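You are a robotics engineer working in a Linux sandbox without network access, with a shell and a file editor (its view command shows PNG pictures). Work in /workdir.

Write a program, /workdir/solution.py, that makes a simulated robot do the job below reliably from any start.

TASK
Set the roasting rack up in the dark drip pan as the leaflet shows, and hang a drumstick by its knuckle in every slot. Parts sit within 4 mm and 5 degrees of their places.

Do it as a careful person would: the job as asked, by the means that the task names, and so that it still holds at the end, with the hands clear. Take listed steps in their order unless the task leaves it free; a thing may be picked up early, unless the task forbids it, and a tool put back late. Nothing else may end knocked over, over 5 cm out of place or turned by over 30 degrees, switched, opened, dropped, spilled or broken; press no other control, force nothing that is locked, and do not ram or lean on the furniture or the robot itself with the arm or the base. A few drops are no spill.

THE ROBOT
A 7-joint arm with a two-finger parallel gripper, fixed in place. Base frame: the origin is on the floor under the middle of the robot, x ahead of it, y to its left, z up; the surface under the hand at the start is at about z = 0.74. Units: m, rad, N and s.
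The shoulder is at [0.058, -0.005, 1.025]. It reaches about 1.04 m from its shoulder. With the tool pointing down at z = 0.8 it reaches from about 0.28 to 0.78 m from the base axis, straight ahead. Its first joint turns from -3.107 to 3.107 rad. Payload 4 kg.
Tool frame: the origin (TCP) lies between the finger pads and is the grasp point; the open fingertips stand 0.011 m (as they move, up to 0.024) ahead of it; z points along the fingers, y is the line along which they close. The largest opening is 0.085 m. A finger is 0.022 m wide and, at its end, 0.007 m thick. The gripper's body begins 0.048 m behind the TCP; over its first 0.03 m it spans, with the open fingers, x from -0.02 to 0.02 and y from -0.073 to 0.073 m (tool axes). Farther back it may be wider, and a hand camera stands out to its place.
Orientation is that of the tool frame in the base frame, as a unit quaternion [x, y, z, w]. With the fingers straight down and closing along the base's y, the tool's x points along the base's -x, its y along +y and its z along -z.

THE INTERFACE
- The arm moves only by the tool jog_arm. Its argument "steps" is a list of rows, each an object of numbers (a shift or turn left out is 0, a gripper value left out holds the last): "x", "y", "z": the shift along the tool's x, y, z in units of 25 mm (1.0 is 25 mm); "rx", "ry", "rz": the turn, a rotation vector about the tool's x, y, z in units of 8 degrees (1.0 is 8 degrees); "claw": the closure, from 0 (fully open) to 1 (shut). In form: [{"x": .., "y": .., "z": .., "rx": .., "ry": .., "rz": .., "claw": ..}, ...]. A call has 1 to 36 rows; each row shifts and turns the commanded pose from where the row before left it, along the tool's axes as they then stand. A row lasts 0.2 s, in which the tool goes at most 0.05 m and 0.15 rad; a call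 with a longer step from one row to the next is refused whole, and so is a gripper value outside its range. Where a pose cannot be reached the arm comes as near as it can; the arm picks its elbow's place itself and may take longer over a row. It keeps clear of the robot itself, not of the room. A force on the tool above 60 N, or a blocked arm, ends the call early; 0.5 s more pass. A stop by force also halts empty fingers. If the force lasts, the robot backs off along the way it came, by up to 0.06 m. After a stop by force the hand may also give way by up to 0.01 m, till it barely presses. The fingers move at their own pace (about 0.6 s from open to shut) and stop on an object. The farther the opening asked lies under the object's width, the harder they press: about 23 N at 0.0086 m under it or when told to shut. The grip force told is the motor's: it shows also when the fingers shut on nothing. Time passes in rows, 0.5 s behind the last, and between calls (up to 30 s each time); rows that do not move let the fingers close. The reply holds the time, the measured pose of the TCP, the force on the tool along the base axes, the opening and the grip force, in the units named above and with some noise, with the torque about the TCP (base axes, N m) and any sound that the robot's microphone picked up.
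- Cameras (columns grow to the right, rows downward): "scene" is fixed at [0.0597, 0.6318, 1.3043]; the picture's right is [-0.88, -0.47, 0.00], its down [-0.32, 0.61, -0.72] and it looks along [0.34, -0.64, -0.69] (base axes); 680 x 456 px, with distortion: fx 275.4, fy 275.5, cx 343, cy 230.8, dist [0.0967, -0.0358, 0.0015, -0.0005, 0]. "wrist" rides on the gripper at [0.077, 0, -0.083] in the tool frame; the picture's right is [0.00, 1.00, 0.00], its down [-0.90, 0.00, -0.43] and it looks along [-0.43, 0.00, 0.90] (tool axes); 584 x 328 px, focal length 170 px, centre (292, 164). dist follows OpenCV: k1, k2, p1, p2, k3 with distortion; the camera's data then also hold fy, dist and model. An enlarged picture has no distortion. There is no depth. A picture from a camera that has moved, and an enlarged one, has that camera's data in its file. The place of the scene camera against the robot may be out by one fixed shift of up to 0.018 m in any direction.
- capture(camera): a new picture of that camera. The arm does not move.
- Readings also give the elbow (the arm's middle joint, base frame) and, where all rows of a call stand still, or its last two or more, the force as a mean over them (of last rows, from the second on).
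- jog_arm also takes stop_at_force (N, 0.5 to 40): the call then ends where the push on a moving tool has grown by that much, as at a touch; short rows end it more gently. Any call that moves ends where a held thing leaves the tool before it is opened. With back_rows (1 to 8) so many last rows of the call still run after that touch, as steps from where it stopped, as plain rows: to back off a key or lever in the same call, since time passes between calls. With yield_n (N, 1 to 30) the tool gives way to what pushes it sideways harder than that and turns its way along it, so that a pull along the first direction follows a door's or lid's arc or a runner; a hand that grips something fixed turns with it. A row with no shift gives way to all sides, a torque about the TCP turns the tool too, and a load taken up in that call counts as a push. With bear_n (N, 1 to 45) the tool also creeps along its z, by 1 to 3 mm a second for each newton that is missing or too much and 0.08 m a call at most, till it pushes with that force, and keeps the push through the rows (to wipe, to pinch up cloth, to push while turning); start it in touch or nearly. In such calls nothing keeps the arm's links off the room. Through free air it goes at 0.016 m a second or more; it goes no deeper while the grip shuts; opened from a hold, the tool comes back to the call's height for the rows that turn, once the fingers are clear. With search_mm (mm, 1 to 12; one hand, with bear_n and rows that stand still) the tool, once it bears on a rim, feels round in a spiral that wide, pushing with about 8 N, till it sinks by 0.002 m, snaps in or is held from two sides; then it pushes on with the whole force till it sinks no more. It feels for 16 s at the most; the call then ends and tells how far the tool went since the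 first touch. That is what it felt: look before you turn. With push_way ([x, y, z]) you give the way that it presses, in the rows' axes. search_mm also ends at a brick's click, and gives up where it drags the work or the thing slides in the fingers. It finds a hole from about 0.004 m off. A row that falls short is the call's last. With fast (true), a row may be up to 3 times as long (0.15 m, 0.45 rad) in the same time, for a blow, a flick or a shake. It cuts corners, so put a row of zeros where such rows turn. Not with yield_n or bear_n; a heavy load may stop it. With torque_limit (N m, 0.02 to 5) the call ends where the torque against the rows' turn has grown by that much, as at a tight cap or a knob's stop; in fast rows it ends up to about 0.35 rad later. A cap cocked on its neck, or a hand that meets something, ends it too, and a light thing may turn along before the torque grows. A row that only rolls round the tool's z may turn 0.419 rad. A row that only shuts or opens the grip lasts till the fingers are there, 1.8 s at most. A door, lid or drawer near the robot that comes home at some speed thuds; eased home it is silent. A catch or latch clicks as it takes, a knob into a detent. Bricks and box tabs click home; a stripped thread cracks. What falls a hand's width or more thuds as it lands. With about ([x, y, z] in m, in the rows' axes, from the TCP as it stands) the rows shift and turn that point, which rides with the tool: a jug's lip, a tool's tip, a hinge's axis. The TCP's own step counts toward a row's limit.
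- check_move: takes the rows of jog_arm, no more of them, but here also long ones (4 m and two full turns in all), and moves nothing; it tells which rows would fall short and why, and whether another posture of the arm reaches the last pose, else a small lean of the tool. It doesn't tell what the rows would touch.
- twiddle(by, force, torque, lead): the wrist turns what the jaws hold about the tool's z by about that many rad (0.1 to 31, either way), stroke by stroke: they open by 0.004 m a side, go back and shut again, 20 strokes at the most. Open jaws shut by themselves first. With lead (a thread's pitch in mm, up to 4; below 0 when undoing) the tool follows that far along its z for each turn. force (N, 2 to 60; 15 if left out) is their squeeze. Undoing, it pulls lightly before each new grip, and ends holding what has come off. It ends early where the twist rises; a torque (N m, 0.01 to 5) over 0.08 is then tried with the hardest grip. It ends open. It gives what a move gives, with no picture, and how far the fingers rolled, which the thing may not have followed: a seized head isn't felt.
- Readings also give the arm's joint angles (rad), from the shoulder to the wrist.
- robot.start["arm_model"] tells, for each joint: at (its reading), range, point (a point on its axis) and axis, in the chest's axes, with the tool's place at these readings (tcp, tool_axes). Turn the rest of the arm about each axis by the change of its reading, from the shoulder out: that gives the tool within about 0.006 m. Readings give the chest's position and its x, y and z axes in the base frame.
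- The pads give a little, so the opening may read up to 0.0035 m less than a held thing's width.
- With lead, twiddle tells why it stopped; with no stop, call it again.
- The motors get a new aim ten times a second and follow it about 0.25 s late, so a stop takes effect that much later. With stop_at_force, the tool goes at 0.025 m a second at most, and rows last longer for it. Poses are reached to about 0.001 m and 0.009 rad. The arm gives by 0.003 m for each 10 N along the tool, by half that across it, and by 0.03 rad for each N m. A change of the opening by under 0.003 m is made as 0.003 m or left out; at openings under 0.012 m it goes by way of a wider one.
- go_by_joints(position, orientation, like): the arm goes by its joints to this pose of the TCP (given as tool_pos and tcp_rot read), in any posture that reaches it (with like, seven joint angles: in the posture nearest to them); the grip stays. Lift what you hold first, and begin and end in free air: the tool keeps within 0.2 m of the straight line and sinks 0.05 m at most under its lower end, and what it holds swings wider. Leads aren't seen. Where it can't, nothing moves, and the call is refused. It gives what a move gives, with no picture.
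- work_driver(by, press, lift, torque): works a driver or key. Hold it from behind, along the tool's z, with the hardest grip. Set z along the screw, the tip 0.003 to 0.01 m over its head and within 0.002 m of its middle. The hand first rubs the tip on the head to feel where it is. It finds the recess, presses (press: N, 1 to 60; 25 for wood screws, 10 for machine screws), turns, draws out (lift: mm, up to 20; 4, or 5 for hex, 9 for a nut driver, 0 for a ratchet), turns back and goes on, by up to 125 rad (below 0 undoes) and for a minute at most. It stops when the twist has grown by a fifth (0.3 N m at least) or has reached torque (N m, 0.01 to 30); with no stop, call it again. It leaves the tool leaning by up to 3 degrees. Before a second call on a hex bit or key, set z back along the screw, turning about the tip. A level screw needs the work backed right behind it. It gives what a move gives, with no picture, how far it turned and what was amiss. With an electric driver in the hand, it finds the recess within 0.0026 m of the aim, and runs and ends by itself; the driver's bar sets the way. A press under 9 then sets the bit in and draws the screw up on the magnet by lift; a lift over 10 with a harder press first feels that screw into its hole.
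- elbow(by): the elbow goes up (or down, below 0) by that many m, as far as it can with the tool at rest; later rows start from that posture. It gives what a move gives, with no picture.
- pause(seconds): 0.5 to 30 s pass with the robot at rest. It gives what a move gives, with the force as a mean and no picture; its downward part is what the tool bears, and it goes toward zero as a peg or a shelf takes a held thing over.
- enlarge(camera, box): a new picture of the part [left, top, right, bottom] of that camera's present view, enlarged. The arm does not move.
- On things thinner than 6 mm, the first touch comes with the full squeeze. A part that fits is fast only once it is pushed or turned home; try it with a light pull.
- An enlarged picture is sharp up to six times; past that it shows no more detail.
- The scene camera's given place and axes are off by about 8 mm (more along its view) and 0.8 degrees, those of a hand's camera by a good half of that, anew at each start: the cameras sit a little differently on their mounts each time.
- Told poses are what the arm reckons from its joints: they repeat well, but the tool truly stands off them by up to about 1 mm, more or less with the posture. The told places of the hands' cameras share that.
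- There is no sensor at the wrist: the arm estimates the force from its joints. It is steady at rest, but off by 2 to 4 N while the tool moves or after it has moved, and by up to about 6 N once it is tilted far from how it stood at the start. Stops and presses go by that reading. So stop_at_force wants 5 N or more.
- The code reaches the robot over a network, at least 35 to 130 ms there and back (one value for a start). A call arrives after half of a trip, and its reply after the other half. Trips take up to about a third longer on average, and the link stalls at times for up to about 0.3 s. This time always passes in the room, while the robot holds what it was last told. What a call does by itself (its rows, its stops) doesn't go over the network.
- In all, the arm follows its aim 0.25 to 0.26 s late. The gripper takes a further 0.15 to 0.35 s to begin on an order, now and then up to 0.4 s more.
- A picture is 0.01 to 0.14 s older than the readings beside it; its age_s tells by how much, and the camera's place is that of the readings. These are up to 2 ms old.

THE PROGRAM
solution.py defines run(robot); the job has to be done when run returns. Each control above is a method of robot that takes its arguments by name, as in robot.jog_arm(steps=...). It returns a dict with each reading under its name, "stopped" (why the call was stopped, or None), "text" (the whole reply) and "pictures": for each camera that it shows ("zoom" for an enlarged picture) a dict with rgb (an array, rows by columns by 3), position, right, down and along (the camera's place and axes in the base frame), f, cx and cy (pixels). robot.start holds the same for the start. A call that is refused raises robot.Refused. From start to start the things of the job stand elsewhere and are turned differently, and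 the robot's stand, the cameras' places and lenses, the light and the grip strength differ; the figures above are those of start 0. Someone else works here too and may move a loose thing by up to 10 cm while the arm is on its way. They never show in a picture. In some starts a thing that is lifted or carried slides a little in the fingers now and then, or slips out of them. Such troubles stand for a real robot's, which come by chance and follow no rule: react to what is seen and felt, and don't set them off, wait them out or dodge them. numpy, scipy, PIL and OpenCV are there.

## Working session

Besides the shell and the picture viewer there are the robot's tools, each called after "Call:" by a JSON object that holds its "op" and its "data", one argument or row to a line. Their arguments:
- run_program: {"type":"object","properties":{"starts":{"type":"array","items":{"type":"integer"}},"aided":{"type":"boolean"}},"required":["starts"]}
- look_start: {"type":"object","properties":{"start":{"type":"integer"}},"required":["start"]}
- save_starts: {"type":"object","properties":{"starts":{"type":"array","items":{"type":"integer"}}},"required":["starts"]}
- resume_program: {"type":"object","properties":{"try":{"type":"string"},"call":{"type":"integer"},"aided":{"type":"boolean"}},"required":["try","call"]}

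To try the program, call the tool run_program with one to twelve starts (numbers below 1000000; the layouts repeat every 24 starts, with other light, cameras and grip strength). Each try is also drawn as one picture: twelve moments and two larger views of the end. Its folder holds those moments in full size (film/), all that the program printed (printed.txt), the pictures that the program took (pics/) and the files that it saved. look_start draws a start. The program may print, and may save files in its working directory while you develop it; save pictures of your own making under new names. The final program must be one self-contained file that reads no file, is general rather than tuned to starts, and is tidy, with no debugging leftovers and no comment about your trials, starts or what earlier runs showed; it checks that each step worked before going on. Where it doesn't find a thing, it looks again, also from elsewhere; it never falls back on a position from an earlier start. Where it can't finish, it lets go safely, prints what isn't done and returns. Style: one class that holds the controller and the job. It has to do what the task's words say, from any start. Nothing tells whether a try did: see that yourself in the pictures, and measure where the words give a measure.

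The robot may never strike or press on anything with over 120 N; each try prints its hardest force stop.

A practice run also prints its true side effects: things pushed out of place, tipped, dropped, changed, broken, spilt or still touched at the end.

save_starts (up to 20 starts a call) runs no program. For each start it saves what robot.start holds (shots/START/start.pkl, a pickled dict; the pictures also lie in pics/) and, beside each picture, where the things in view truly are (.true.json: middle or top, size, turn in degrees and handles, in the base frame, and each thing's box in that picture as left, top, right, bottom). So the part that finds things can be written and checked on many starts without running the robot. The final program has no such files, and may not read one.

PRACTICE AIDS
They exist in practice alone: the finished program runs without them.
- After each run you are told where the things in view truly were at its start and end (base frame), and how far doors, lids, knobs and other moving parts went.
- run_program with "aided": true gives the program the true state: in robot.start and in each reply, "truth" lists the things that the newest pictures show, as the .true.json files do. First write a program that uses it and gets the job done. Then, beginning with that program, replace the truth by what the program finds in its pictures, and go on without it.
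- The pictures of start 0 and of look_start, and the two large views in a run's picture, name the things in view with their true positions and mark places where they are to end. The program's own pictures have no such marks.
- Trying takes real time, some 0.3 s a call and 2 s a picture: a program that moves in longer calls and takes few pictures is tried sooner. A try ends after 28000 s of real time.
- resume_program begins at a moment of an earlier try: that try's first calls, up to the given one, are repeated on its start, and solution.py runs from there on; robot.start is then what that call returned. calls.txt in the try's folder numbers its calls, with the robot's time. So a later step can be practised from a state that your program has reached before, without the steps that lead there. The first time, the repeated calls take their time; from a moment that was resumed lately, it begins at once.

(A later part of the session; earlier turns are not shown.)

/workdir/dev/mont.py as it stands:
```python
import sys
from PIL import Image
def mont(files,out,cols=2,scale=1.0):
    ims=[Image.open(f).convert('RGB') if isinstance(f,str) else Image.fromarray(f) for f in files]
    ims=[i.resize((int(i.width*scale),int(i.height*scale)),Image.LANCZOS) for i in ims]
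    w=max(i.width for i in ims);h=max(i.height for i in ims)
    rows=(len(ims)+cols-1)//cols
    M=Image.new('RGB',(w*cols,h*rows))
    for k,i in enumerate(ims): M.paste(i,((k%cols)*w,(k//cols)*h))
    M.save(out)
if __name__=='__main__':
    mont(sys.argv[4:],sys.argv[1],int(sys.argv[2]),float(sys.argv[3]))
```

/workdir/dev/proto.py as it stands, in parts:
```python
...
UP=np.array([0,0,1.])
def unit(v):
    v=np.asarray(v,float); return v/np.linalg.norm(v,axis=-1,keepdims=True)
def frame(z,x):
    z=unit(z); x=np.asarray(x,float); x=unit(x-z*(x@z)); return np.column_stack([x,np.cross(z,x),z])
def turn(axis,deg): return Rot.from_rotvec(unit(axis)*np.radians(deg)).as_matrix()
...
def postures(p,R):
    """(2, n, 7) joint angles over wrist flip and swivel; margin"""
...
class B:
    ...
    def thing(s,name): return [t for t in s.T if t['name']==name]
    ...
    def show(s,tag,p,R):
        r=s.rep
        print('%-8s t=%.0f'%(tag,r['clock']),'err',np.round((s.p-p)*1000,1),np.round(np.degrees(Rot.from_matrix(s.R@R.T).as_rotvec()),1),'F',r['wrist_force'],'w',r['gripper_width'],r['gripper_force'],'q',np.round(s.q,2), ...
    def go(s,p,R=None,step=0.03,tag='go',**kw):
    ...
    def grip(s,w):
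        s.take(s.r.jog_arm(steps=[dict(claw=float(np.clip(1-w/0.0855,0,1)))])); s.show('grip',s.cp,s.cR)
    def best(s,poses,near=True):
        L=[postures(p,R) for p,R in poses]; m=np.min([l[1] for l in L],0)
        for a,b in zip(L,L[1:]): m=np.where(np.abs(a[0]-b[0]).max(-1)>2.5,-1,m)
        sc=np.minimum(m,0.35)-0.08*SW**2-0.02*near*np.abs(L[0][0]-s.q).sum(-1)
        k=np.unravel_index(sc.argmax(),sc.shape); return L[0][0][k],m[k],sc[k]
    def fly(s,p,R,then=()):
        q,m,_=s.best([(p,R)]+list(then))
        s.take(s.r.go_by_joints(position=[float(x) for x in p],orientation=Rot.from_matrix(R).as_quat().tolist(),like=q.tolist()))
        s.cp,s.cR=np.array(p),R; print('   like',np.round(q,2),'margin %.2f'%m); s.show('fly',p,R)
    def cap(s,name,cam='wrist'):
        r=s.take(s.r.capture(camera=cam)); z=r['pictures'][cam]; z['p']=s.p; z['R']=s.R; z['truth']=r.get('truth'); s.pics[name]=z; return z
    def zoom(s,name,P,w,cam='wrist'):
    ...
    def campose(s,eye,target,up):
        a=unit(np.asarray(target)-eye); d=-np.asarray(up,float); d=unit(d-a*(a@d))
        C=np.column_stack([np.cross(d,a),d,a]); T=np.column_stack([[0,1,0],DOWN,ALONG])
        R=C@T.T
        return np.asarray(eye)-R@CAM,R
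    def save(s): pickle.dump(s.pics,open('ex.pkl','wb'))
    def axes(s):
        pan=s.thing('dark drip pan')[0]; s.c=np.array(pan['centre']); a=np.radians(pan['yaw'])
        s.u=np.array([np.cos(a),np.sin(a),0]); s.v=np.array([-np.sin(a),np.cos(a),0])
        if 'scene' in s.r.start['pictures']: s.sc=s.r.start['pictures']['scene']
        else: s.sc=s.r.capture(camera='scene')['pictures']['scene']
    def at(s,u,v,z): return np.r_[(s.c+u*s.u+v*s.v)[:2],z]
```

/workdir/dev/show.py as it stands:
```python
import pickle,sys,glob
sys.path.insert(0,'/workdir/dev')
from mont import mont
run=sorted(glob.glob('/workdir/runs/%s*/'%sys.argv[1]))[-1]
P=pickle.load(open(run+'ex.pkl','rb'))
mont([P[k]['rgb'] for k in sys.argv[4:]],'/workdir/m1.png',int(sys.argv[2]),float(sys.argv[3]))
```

View /workdir/m1.png

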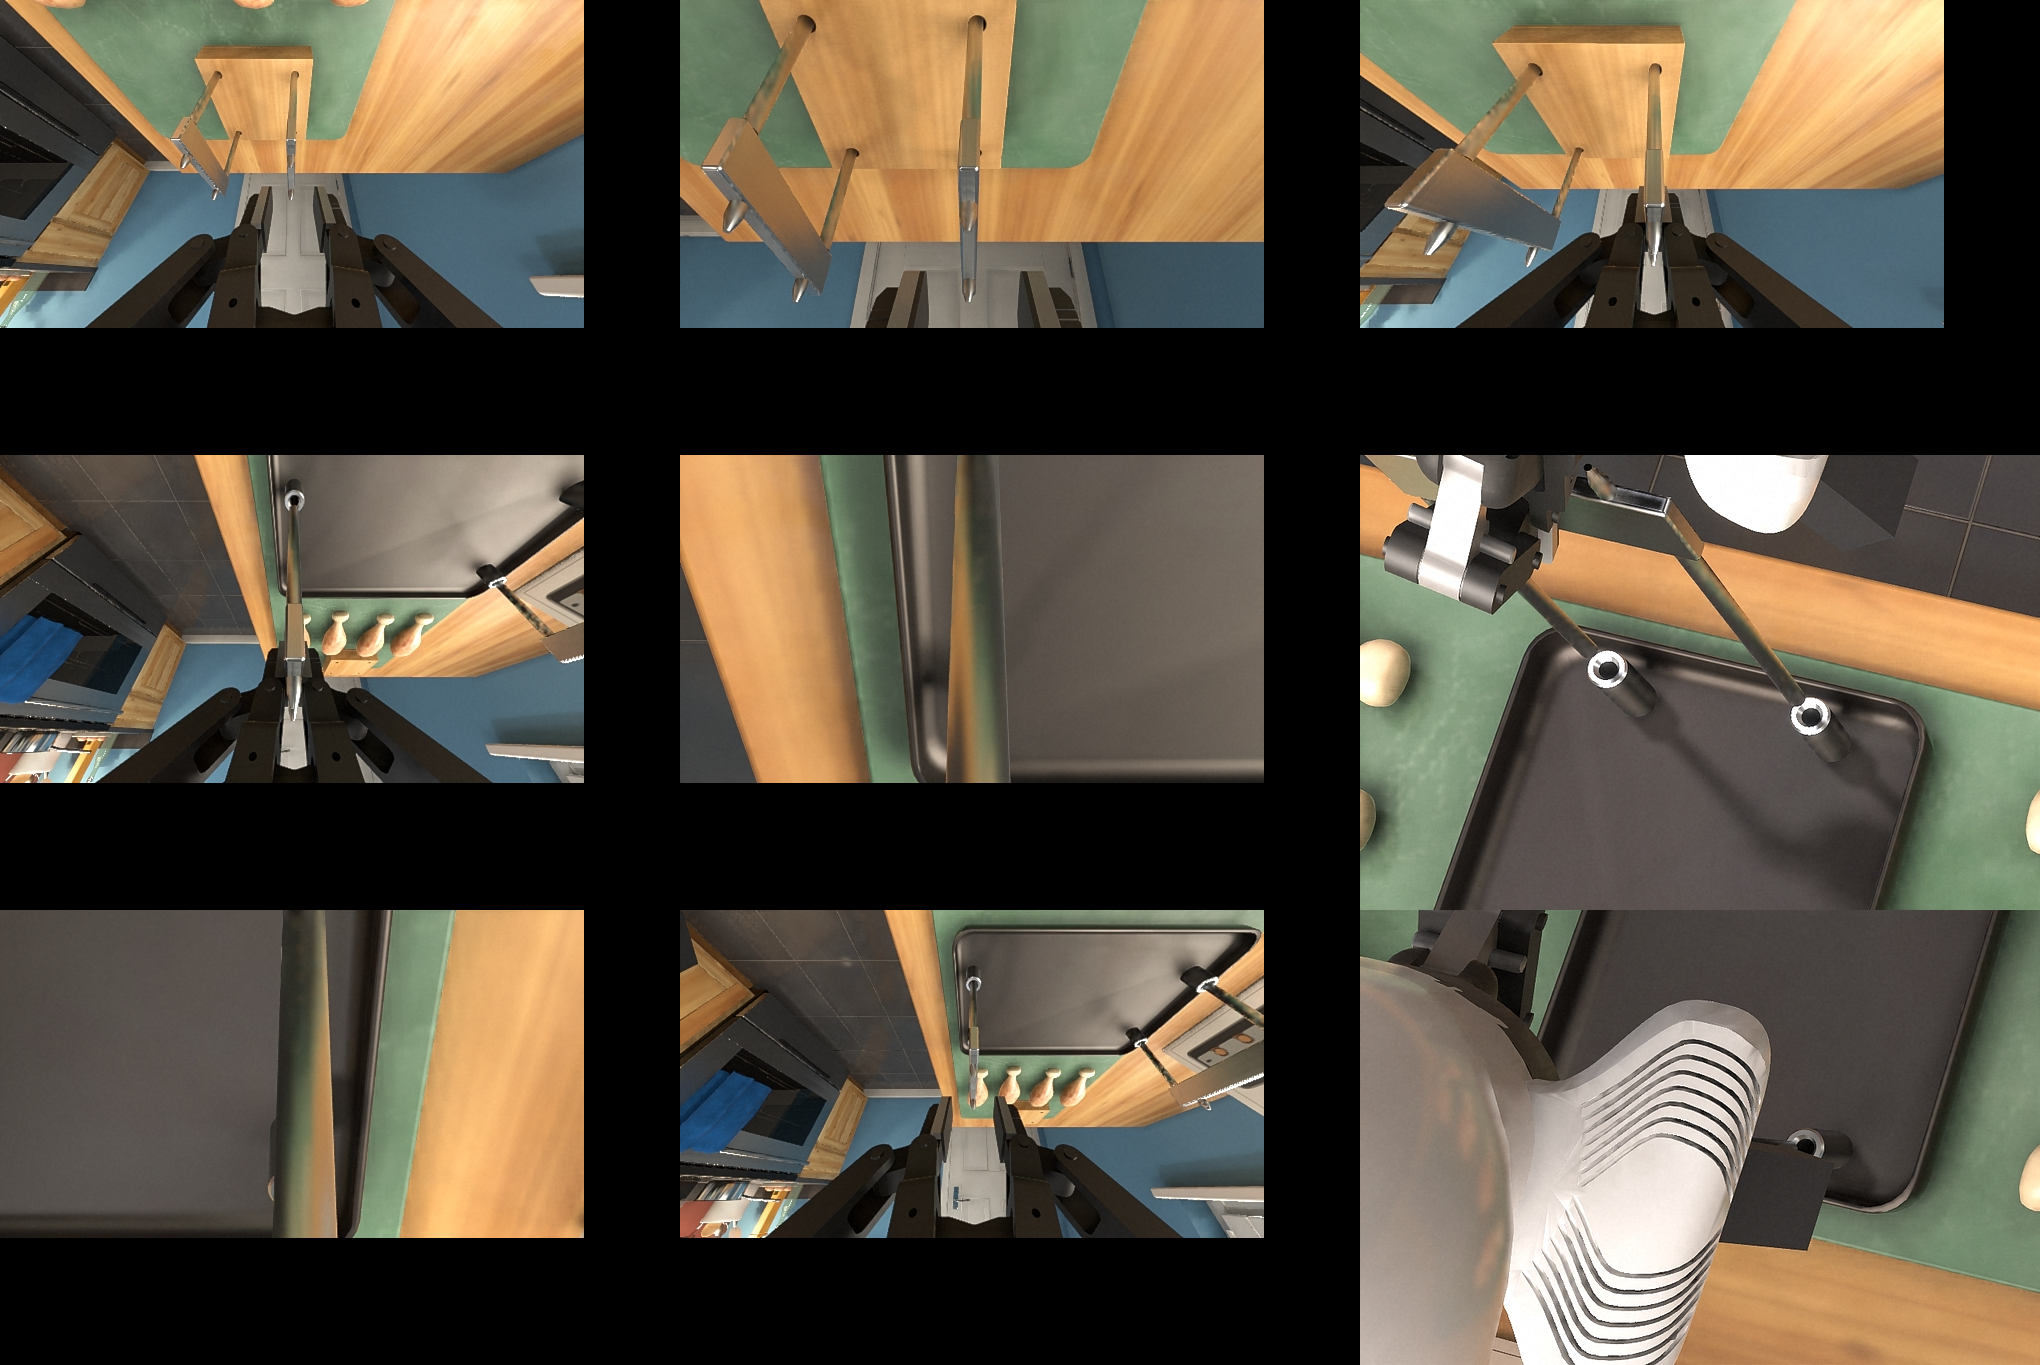

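```bash
cd /workdir
cat > dev/ex1.py <<'EOF'
def run(robot):
    b=B(robot); b.axes(); u,v=b.u,b.v
    b.go(b.p+0.06*UP)
    p,R=b.campose(b.at(-0.2,-0.05,1.1),b.at(-0.2,0,0.75),-v); b.fly(p,R); b.cap('ov')
    pl=b.thing('slotted steel plate')[0]; a=np.radians(pl['yaw']); pv=np.array([-np.sin(a),np.cos(a),0])
    ds=b.thing('chicken drumstick'); print(len(ds))
    opts=[]
    for s1 in (1,-1):
      for s2 in (1,-1):
        t=np.radians(12)
        R=frame(-UP*np.cos(t)+s1*pv*np.sin(t),s1*pv); R2=frame(-UP*np.cos(t)+s2*v*np.sin(t),s2*v)
        g=np.r_[pl['centre'][:2],0.755+0.028]; e=b.at(0,0,0.879+0.028)
        q,m,sc=b.best([(g+0.08*UP,R),(g,R),(e+0.04*UP,R2),(e,R2)]); opts.append((sc,s1,s2,R,R2)); print(s1,s2,m,sc)
    sc,s1,s2,R,R2=max(opts,key=lambda o:o[0])
    b.grip(0.04)
    b.fly(g+0.08*UP,R,[(g,R),(e,R2)]); b.cap('ppre')
    b.go(g); b.grip(0); b.cap('pin'); b.go(g+0.16*UP); b.cap('pup')
    b.go(e+0.04*UP,R2); b.go(e+0.018*UP); b.cap('pab'); print(b.thing('slotted steel plate'))
    b.go(e-0.006*UP,step=0.005,stop_at_force=8); b.cap('pdown')
    b.grip(0.04); b.go(b.cp+0.08*UP); b.cap('pdone'); print(b.thing('slotted steel plate'))
    b.save()
EOF
cat dev/proto.py dev/ex1.py > solution.py
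```

```text
(no output)
```

Call:
{"op": "resume_program", "data": {
  "try": "008_start9",
  "call": 40,
  "aided": true
}}

```text
start 9: the program ran to its end; ended at 66 s after 20 calls; force stops 0; side effects: none; picture: runs/009_start9/film.png
truly, at the start (base frame, m): dark drip pan middle [0.553, 0.233, 0.767], turned -45.0 degrees; steel leg frame middle [0.791, -0.024, 0.824], turned -45.0 degrees; steel leg frame middle [0.848, 0.033, 0.824], turned -45.0 degrees; slotted steel plate middle [0.234, 0.484, 0.764], turned 106.0 degrees; chicken drumstick middle [0.337, 0.293, 0.77], turned 48.0 degrees; chicken drumstick middle [0.393, 0.34, 0.77], turned 45.0 degrees; chicken drumstick middle [0.442, 0.391, 0.77], turned 40.0 degrees; chicken drumstick middle [0.501, 0.445, 0.77], turned 44.0 degrees; chicken drumstick middle [0.613, 0.017, 0.77], turned -140.0 degrees; chicken drumstick middle [0.657, 0.072, 0.77], turned -134.0 degrees; chicken drumstick middle [0.718, 0.122, 0.77], turned -136.0 degrees; chicken drumstick middle [0.768, 0.173, 0.77], turned -131.0 degrees; green cutting board middle [0.553, 0.233, 0.746], turned -45.0 degrees
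truly, at the end (base frame, m): dark drip pan middle [0.553, 0.233, 0.767], turned -45.0 degrees; steel leg frame middle [0.466, 0.147, 0.822], turned -45.0 degrees; steel leg frame middle [0.639, 0.319, 0.822], turned -45.0 degrees; slotted steel plate middle [0.553, 0.232, 0.89], turned -45.0 degrees; chicken drumstick middle [0.337, 0.293, 0.77], turned 48.0 degrees; chicken drumstick middle [0.393, 0.34, 0.77], turned 45.0 degrees; chicken drumstick middle [0.442, 0.391, 0.77], turned 40.0 degrees; chicken drumstick middle [0.501, 0.445, 0.77], turned 44.0 degrees; chicken drumstick middle [0.613, 0.017, 0.77], turned -140.0 degrees; chicken drumstick middle [0.657, 0.072, 0.77], turned -134.0 degrees; chicken drumstick middle [0.718, 0.122, 0.77], turned -136.0 degrees; chicken drumstick middle [0.768, 0.173, 0.77], turned -131.0 degrees; green cutting board middle [0.553, 0.233, 0.746], turned -45.0 degrees; drumstick rack leaflet middle [0.711, 0.543, 0.873], turned -47.0 degrees; frame stand middle [0.82, 0.005, 0.767], turned -45.0 degrees
go       t=42 err [ 0.6 -0.5  0.1] [0. 0. 0.] F [-0.5, -1.8, 1.1] w 0.03 0.0 q [ 0.74  0.3  -0.06  1.84  0.62  1.09  1.24] 
   like [ 0.56  0.83 -0.67  0.91  0.39  1.81  2.85] margin 0.20
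fly      t=47 err [ 0.9 -0.8  0.4] [ 0.   0.1 -0.2] F [0.9, -1.7, -0.6] w 0.03 0.1 q [ 0.56  0.85 -0.67  0.89  0.4   1.82  2.86] 
8
1 1 0.8833000772672039 0.2866203167399113
1 -1 0.37935825455809513 0.0938300640491625
-1 1 0.7991108623847811 0.20122860042487084
-1 -1 0.3557714670629304 0.1751228883977722
grip     t=48 err [-0.4  0.3 -0.2] [-0.1  0.1 -0. ] F [0.7, -1.3, -1.1] w 0.0399 0.0 q [ 0.56  0.85 -0.67  0.89  0.4   1.82  2.85] 
   like [ 0.93  0.78 -0.37  1.38  0.09  1.15  2.16] margin 0.88
fly      t=51 err [-0.2  0.2 -0.3] [-0.3 -0.1 -0. ] F [1.3, -2.9, -0.6] w 0.0399 0.0 q [ 0.92  0.8  -0.4   1.36  0.13  1.16  2.14] 
go       t=52 err [ 0.3  0.1 -0.3] [-0.3  0.  -0. ] F [1.4, -1.2, -0.1] w 0.0399 0.1 q [ 0.92  0.92 -0.39  1.42  0.17  0.99  2.13] 
grip     t=54 err [ 0.1 -0.4 -0.6] [ 0.1 -0.3  0.1] F [2.0, -1.7, 0.8] w 0.0122 39.7 q [ 0.92  0.91 -0.39  1.43  0.17  0.97  2.13] 
go       t=56 err [-0.7  0.   0.4] [-0.  -0.2 -0. ] F [0.2, -1.4, -2.3] w 0.0122 39.5 q [ 0.91  0.71 -0.42  1.25  0.1   1.35  2.14] 
go       t=61 err [ 0.4 -0.1 -0. ] [-0.1 -0.1  0. ] F [0.1, -0.8, -3.2] w 0.0122 39.3 q [ 0.57  0.51  0.28  1.54 -0.28  0.93  0.59] 
go       t=62 err [ 0.  -0.1 -0.3] [-0.1 -0.1  0. ] F [1.3, -1.3, -5.0] w 0.0122 39.2 q [ 0.57  0.54  0.26  1.58 -0.29  0.87  0.61] 
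[{'name': 'slotted steel plate', 'centre': [0.553, 0.233, 0.907], 'size': [0.11, 0.27, 0.025], 'yaw': -45.0, 'tilt': 0, 'foot_top_z': [0.893, 0.92]}]
go       t=64 err [ 0.7 -0.4  7.6] [-0.1  0.  -0.1] F [0.7, -1.3, -4.0] w 0.0122 39.8 q [ 0.56  0.56  0.25  1.6  -0.3   0.83  0.61] stopped in row 5: the force on the tool changed by as much as was asked; the commanded pose now lies on the row's line, as far along as the tool got
grip     t=65 err [0.1 0.  0.3] [0. 0. 0.] F [0.6, -1.6, -1.1] w 0.0395 0.2 q [ 0.56  0.56  0.25  1.6  -0.3   0.83  0.61] 
go       t=66 err [-1.2 -0.1  0.5] [0. 0. 0.] F [1.3, -1.1, 0.0] w 0.0395 0.0 q [ 0.57  0.47  0.27  1.46 -0.24  1.04  0.55] 
[{'name': 'slotted steel plate', 'centre': [0.553, 0.232, 0.89], 'size': [0.11, 0.27, 0.025], 'yaw': -45.0, 'tilt': 0, 'foot_top_z': [0.878, 0.903]}]
```

```bash
cd /workdir && tail -2 runs/009_start9/calls.txt; python3 dev/show.py 009 3 1 ov ppre pup pab pdown pdone
cat > dev/ex1.py <<'EOF'
def hang(b,d,side,vs,pitch,yaw,dd=0.050,roll=0,n=''):
    u,v=b.u,b.v
    a=np.radians(d['yaw']-90); kh=np.array([np.cos(a),np.sin(a),0]); k=kh*np.cos(np.radians(6))-UP*np.sin(np.radians(6))
    D=frame(k,UP)  # drumstick axes: z to knuckle, x up
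    P=np.radians(pitch)
    Rg=frame([-np.cos(P),0,-np.sin(P)],[0,0,1])
    pg=np.array([0,0,-dd])-0.012*Rg[:,2]
    top=np.array(d['centre'])+0.0615*k
    D=D@turn([0,0,1],roll)
    g=top+D@pg; R=D@Rg
    out=turn(UP,-side*yaw)@(side*u)
    H=frame(UP,out); ktop=b.at(side*0.036,vs,0.881+0.016+0.005)
    e=ktop+H@pg; R2=H@Rg
    pre=e+side*0.045*u
    b.grip(0.056)
    b.fly(g+0.07*UP,R,[(g,R),(g+0.1*UP,R),(pre,R2),(e,R2)]); b.cap('dpre'+n)
    b.go(g,step=0.02,stop_at_force=10); b.grip(0); b.cap('din'+n)
    b.go(g+0.1*UP); b.cap('dup'+n); print([t for t in b.thing('chicken drumstick') if t['centre'][2]>0.8 and t['tilt']>30])
    mid=pre+side*0.05*u+0.03*UP
    b.go(mid,R2); b.go(pre); b.cap('dab'+n); print([t for t in b.thing('chicken drumstick') if np.linalg.norm(t['centre']-b.p)<0.04])
    b.go(e,step=0.01,stop_at_force=7); b.cap('dslot'+n)
    b.go(b.cp-0.004*UP)
    w=b.rep['gripper_width']; b.grip(w+0.007); b.cap('drel'+n)
    b.go(b.cp+0.05*unit(out)); b.cap('dout'+n)
    for t in b.thing('chicken drumstick'):
        if t['centre'][2]>0.8: c=t['centre']-b.c; print('   hung u %.1f v %.1f z %.3f'%(1000*c@u,1000*c@v,t['centre'][2]),t['yaw'],t['tilt'])
    b.go(b.cp+0.05*unit(out)+0.08*UP)
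def run(robot):
    b=B(robot); b.axes(); u,v=b.u,b.v
    p,R=b.campose(b.at(0,-0.05,1.15),b.at(0,0,0.75),-v); b.fly(p,R); b.cap('ov')
    ds=sorted([t for t in b.thing('chicken drumstick') if (t['centre']-b.c)@u<0],key=lambda t:t['centre']@v)
    hang(b,ds[3],-1,0.084,15,10,n='0')
    hang(b,ds[0],-1,-0.084,15,0,n='1')
    hang(b,ds[2],-1,0.028,15,5,n='2',dd=0.056)
    hang(b,ds[1],-1,-0.028,15,0,n='3',dd=0.056)
    p,R=b.campose(b.at(0,-0.05,1.1),b.at(0,0,0.88),-v); b.fly(p,R); b.cap('end'); b.zoom('endz',b.at(0,0,0.88),0.3)
    b.save()
EOF
cat dev/proto.py dev/ex1.py > solution.py
```

```text
59 66.0 s jog_arm
60 66.0 s capture
```

View /workdir/m1.png

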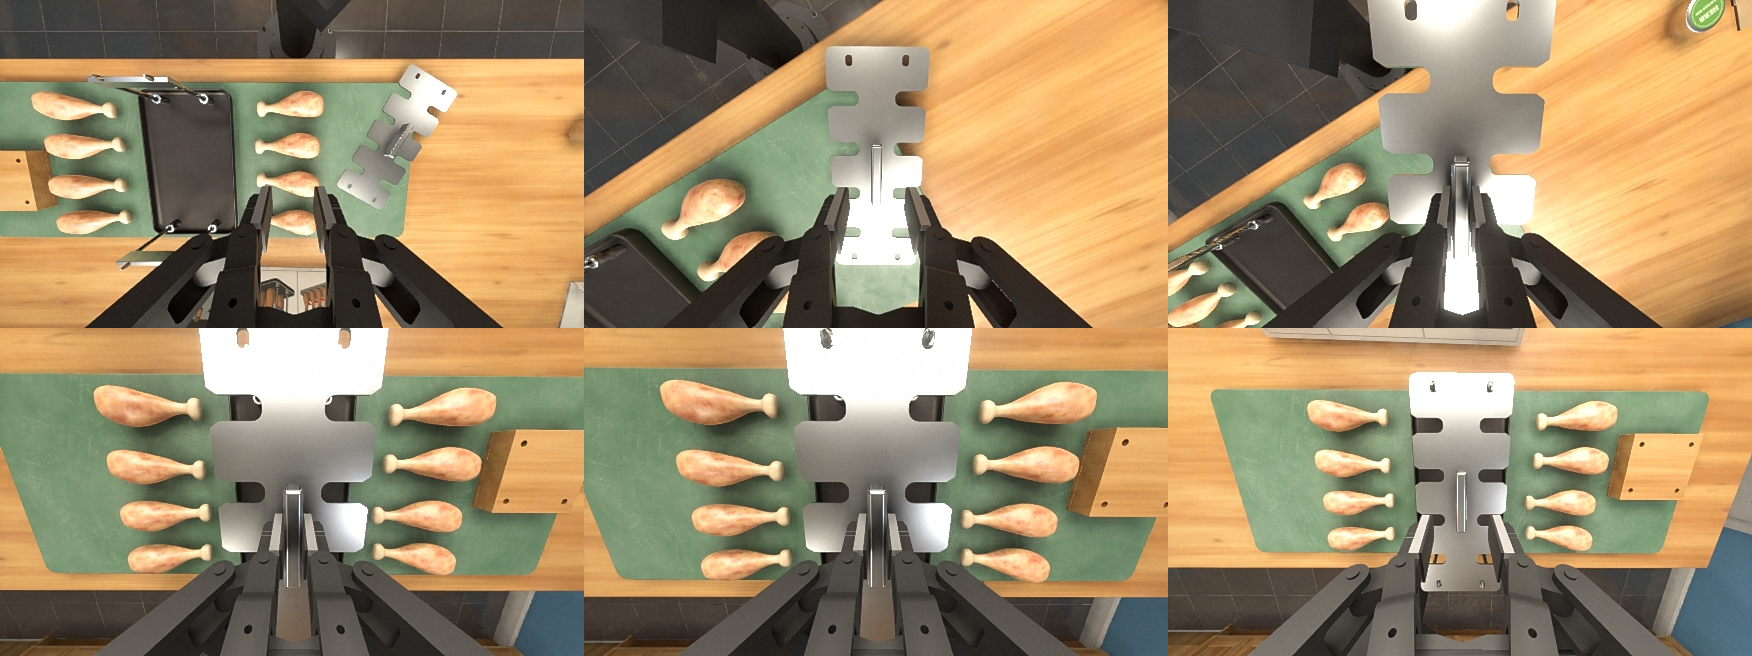

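Call:
{"op": "resume_program", "data": {
  "try": "009_start9",
  "call": 60,
  "aided": true
}}

```text
start 9: the program ran to its end; ended at 180 s after 82 calls; force stops 0; side effects: none; picture: runs/010_start9/film.png
truly, at the start (base frame, m): dark drip pan middle [0.553, 0.233, 0.767], turned -45.0 degrees; steel leg frame middle [0.791, -0.024, 0.824], turned -45.0 degrees; steel leg frame middle [0.848, 0.033, 0.824], turned -45.0 degrees; slotted steel plate middle [0.234, 0.484, 0.764], turned 106.0 degrees; chicken drumstick middle [0.337, 0.293, 0.77], turned 48.0 degrees; chicken drumstick middle [0.393, 0.34, 0.77], turned 45.0 degrees; chicken drumstick middle [0.442, 0.391, 0.77], turned 40.0 degrees; chicken drumstick middle [0.501, 0.445, 0.77], turned 44.0 degrees; chicken drumstick middle [0.613, 0.017, 0.77], turned -140.0 degrees; chicken drumstick middle [0.657, 0.072, 0.77], turned -134.0 degrees; chicken drumstick middle [0.718, 0.122, 0.77], turned -136.0 degrees; chicken drumstick middle [0.768, 0.173, 0.77], turned -131.0 degrees; green cutting board middle [0.553, 0.233, 0.746], turned -45.0 degrees
truly, at the end (base frame, m): dark drip pan middle [0.554, 0.232, 0.767], turned -45.0 degrees; steel leg frame middle [0.468, 0.146, 0.822], turned -45.0 degrees; steel leg frame middle [0.64, 0.318, 0.822], turned -45.0 degrees; slotted steel plate middle [0.556, 0.233, 0.89], turned -45.0 degrees; chicken drumstick middle [0.337, 0.293, 0.77], turned 48.0 degrees; chicken drumstick middle [0.509, 0.238, 0.834], turned 45.0 degrees; chicken drumstick middle [0.461, 0.368, 0.77], turned 40.0 degrees; chicken drumstick middle [0.501, 0.445, 0.77], turned 44.0 degrees; chicken drumstick middle [0.613, 0.017, 0.77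], turned -140.0 degrees; chicken drumstick middle [0.657, 0.072, 0.77], turned -134.0 degrees; chicken drumstick middle [0.718, 0.122, 0.77], turned -136.0 degrees; chicken drumstick middle [0.768, 0.173, 0.77], turned -131.0 degrees; green cutting board middle [0.553, 0.233, 0.746], turned -45.0 degrees; drumstick rack leaflet middle [0.711, 0.543, 0.873], turned -47.0 degrees; frame stand middle [0.82, 0.005, 0.767], turned -45.0 degrees
.59  1.36  0.94  1.5   0.44  0.92 -2.13] 
go       t=148 err [-0.1 -0.  -0. ] [-0.1  0.1  0.1] F [-2.5, -4.3, -0.8] w 0.008 0.0 q [ 1.65  1.36  0.91  1.45  0.4   1.02 -2.12] 
go       t=149 err [-0.1 -0.5 -0. ] [-0.1  0.1  0.1] F [-2.0, -2.8, -1.5] w 0.008 0.0 q [ 1.73  1.22  0.94  1.41  0.42  1.18 -2.02] 
grip     t=151 err [-0.3  0.2 -0.2] [-0.2  0.   0. ] F [-1.9, -2.3, -1.2] w 0.0555 0.1 q [ 1.73  1.22  0.94  1.41  0.42  1.18 -2.02] 
   like [ 0.68  0.68  0.2   1.66 -0.58  1.01 -0.93] margin 0.38
fly      t=155 err [ 0.2  0.3 -0. ] [-0.1 -0.3  0. ] F [2.2, -0.6, -1.1] w 0.0555 0.0 q [ 0.66  0.67  0.18  1.66 -0.56  1.   -0.94] 
go       t=158 err [ 0.4  0.4 -0.1] [-0.  -0.2  0. ] F [2.9, 0.0, -0.1] w 0.0555 0.0 q [ 0.63  0.79  0.14  1.7  -0.62  0.85 -0.85] 
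grip     t=160 err [ 0.7 -0.1  0.2] [-0.  -0.2  0. ] F [2.5, 0.5, 0.0] w 0.0315 38.2 q [ 0.63  0.79  0.14  1.7  -0.62  0.85 -0.85] 
go       t=162 err [ 0.5  0.2 -0.1] [-0.1 -0.3  0. ] F [1.0, -1.2, -2.2] w 0.0315 38.1 q [ 0.67  0.62  0.19  1.63 -0.53  1.07 -0.99] 
[{'name': 'chicken drumstick', 'centre': [0.394, 0.34, 0.869], 'size': [0.046, 0.041, 0.123], 'yaw': 45.0, 'tilt': 96, 'foot_top_z': [0.843, 0.896]}]
go       t=165 err [0.1 1.1 0.5] [-0.2 -0.2  0.1] F [-2.5, -1.8, -1.7] w 0.0312 38.4 q [ 1.74  1.27  0.89  1.47  0.38  1.2  -2.13] 
go       t=167 err [0.6 0.2 0.8] [0.  0.1 0.1] F [-2.4, -3.0, -2.0] w 0.0312 37.9 q [ 1.68  1.32  0.9   1.55  0.39  1.05 -2.17] 
[{'name': 'chicken drumstick', 'centre': [0.477, 0.27, 0.841], 'size': [0.046, 0.041, 0.123], 'yaw': 45.0, 'tilt': 0, 'foot_top_z': [0.78, 0.903]}]
go       t=170 err [ 0.4  0.4 -0.4] [-0.   0.1  0. ] F [-1.6, -2.8, -1.2] w 0.0312 38.0 q [ 1.63  1.33  0.92  1.61  0.42  0.94 -2.17] 
go       t=171 err [ 0.3  0.3 -0.2] [-0.   0.1  0. ] F [-1.6, -2.7, -0.9] w 0.0312 37.9 q [ 1.63  1.34  0.92  1.61  0.41  0.94 -2.18] 
grip     t=173 err [ 0.3  0.5 -0.3] [-0.   0.1  0. ] F [-1.6, -2.7, -0.1] w 0.038 0.0 q [ 1.63  1.34  0.92  1.61  0.41  0.94 -2.18] 
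go       t=174 err [-0.5  0.4 -0.8] [-0.1 -0.   0.1] F [-1.4, -2.4, -1.2] w 0.038 0.1 q [ 1.69  1.33  0.89  1.54  0.38  1.06 -2.17] 
   hung u -36.1 v -27.6 z 0.834 45.0 0
go       t=176 err [-0.3  0.5 -0. ] [-0.1 -0.   0.1] F [-3.0, -2.8, -1.4] w 0.038 0.1 q [ 1.76  1.19  0.93  1.48  0.4   1.24 -2.07] 
   like [ 0.6   0.82  0.33  0.81 -0.15  1.74 -2.72] margin 0.30
fly      t=179 err [ 0.2 -0.1 -0.1] [-0.2 -0.  -0. ] F [0.6, -1.1, -1.1] w 0.038 0.0 q [ 0.61  0.81  0.36  0.82 -0.16  1.75 -2.7 ]
```

```bash
cd /workdir && grep -v "^\[" runs/010_start9/printed.txt | cut -c1-210 | awk 'NR<=14 || (NR>=17 && NR<=40)' | sed 's/err.*F \[/F [/; s/q \[.*\]//' ; python3 dev/show.py 010 4 0.75 dpre0 din0 dup0 dpre1 din1 dup1 dpre2 din2 dup2 din3 dup3 dab3 dslot3 drel3 dout3 endz
```

```text
   like [ 0.53  0.88  0.15  0.54 -0.    2.03 -2.77] margin 0.01
fly      t=76 F [0.2, -1.3, -0.1] w 0.0395 0.0  
grip     t=78 F [0.1, -1.3, -0.1] w 0.0555 0.0  
   like [ 0.59  0.97  0.    1.   -0.38  1.26 -1.26] margin 0.53
fly      t=83 F [1.1, -1.1, 0.2] w 0.0555 0.0  
go       t=85 F [1.3, -0.9, -0.2] w 0.0555 0.0  stopped in row 3: the force on the tool changed by as much as was asked; the co
grip     t=87 F [1.5, -1.5, -0.2] w 0.0 30.6  
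go       t=88 F [1.5, -2.0, -0.5] w 0.0 31.0  
go       t=92 F [-1.7, -3.0, 0.6] w 0.0 31.3  
go       t=93 F [-1.5, -2.5, -1.3] w 0.0 30.9  
go       t=95 F [-2.0, -2.4, -0.6] w 0.0 30.2  
go       t=96 F [-2.0, -1.9, -0.3] w 0.0 30.9  
grip     t=98 F [-1.9, -1.9, -0.4] w 0.008 0.1  
go       t=99 F [-1.2, -3.2, -0.5] w 0.008 0.0  
   like [ 0.95  0.65  0.66  1.88 -0.82  1.09 -0.57] margin 0.39
fly      t=108 F [2.2, -1.4, -1.1] w 0.0555 0.1  
go       t=111 F [0.3, -0.5, 0.5] w 0.0555 0.1  stopped in row 3: the force on the tool changed by as much as was asked; the co
grip     t=112 F [-0.1, 0.2, 3.5] w 0.0 30.4  
go       t=113 F [1.6, -0.8, -1.7] w 0.0 30.8  
go       t=117 F [-2.6, -2.8, 0.4] w 0.0 30.9  
go       t=118 F [-1.9, -1.4, -1.2] w 0.0 31.4  
go       t=121 F [-1.5, -2.7, -0.2] w 0.0 30.9  
go       t=122 F [-1.8, -3.0, 0.0] w 0.0 30.8  
grip     t=123 F [-1.8, -3.0, 0.0] w 0.008 0.1  
go       t=124 F [-1.7, -1.8, -0.6] w 0.008 0.1  
go       t=125 F [-1.0, -3.3, -0.2] w 0.008 0.0  
grip     t=127 F [-1.1, -3.1, -0.2] w 0.0555 0.0  
   like [ 0.68  0.78  0.18  1.43 -0.56  1.07 -1.11] margin 0.46
fly      t=131 F [1.4, -0.8, 0.4] w 0.0555 0.0  
go       t=134 F [1.1, -1.6, 1.3] w 0.0555 0.0  
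grip     t=136 F [0.9, -1.4, 1.6] w 0.0319 37.3  
go       t=138 F [1.5, -1.2, -0.5] w 0.0 29.2  stopped in row 4: the held thing left the tool; the commanded pose is now the me
go       t=141 F [-3.2, -3.5, -2.1] w 0.0 29.2  
go       t=142 F [-1.5, -3.1, 0.2] w 0.0 29.2  
go       t=145 F [-2.9, -2.4, -0.5] w 0.0 29.3  
go       t=146 F [-2.4, -2.8, -0.1] w 0.0 28.9  
grip     t=147 F [-2.9, -3.2, -0.2] w 0.008 0.0  
go       t=148 F [-2.5, -4.3, -0.8] w 0.008 0.0  
```

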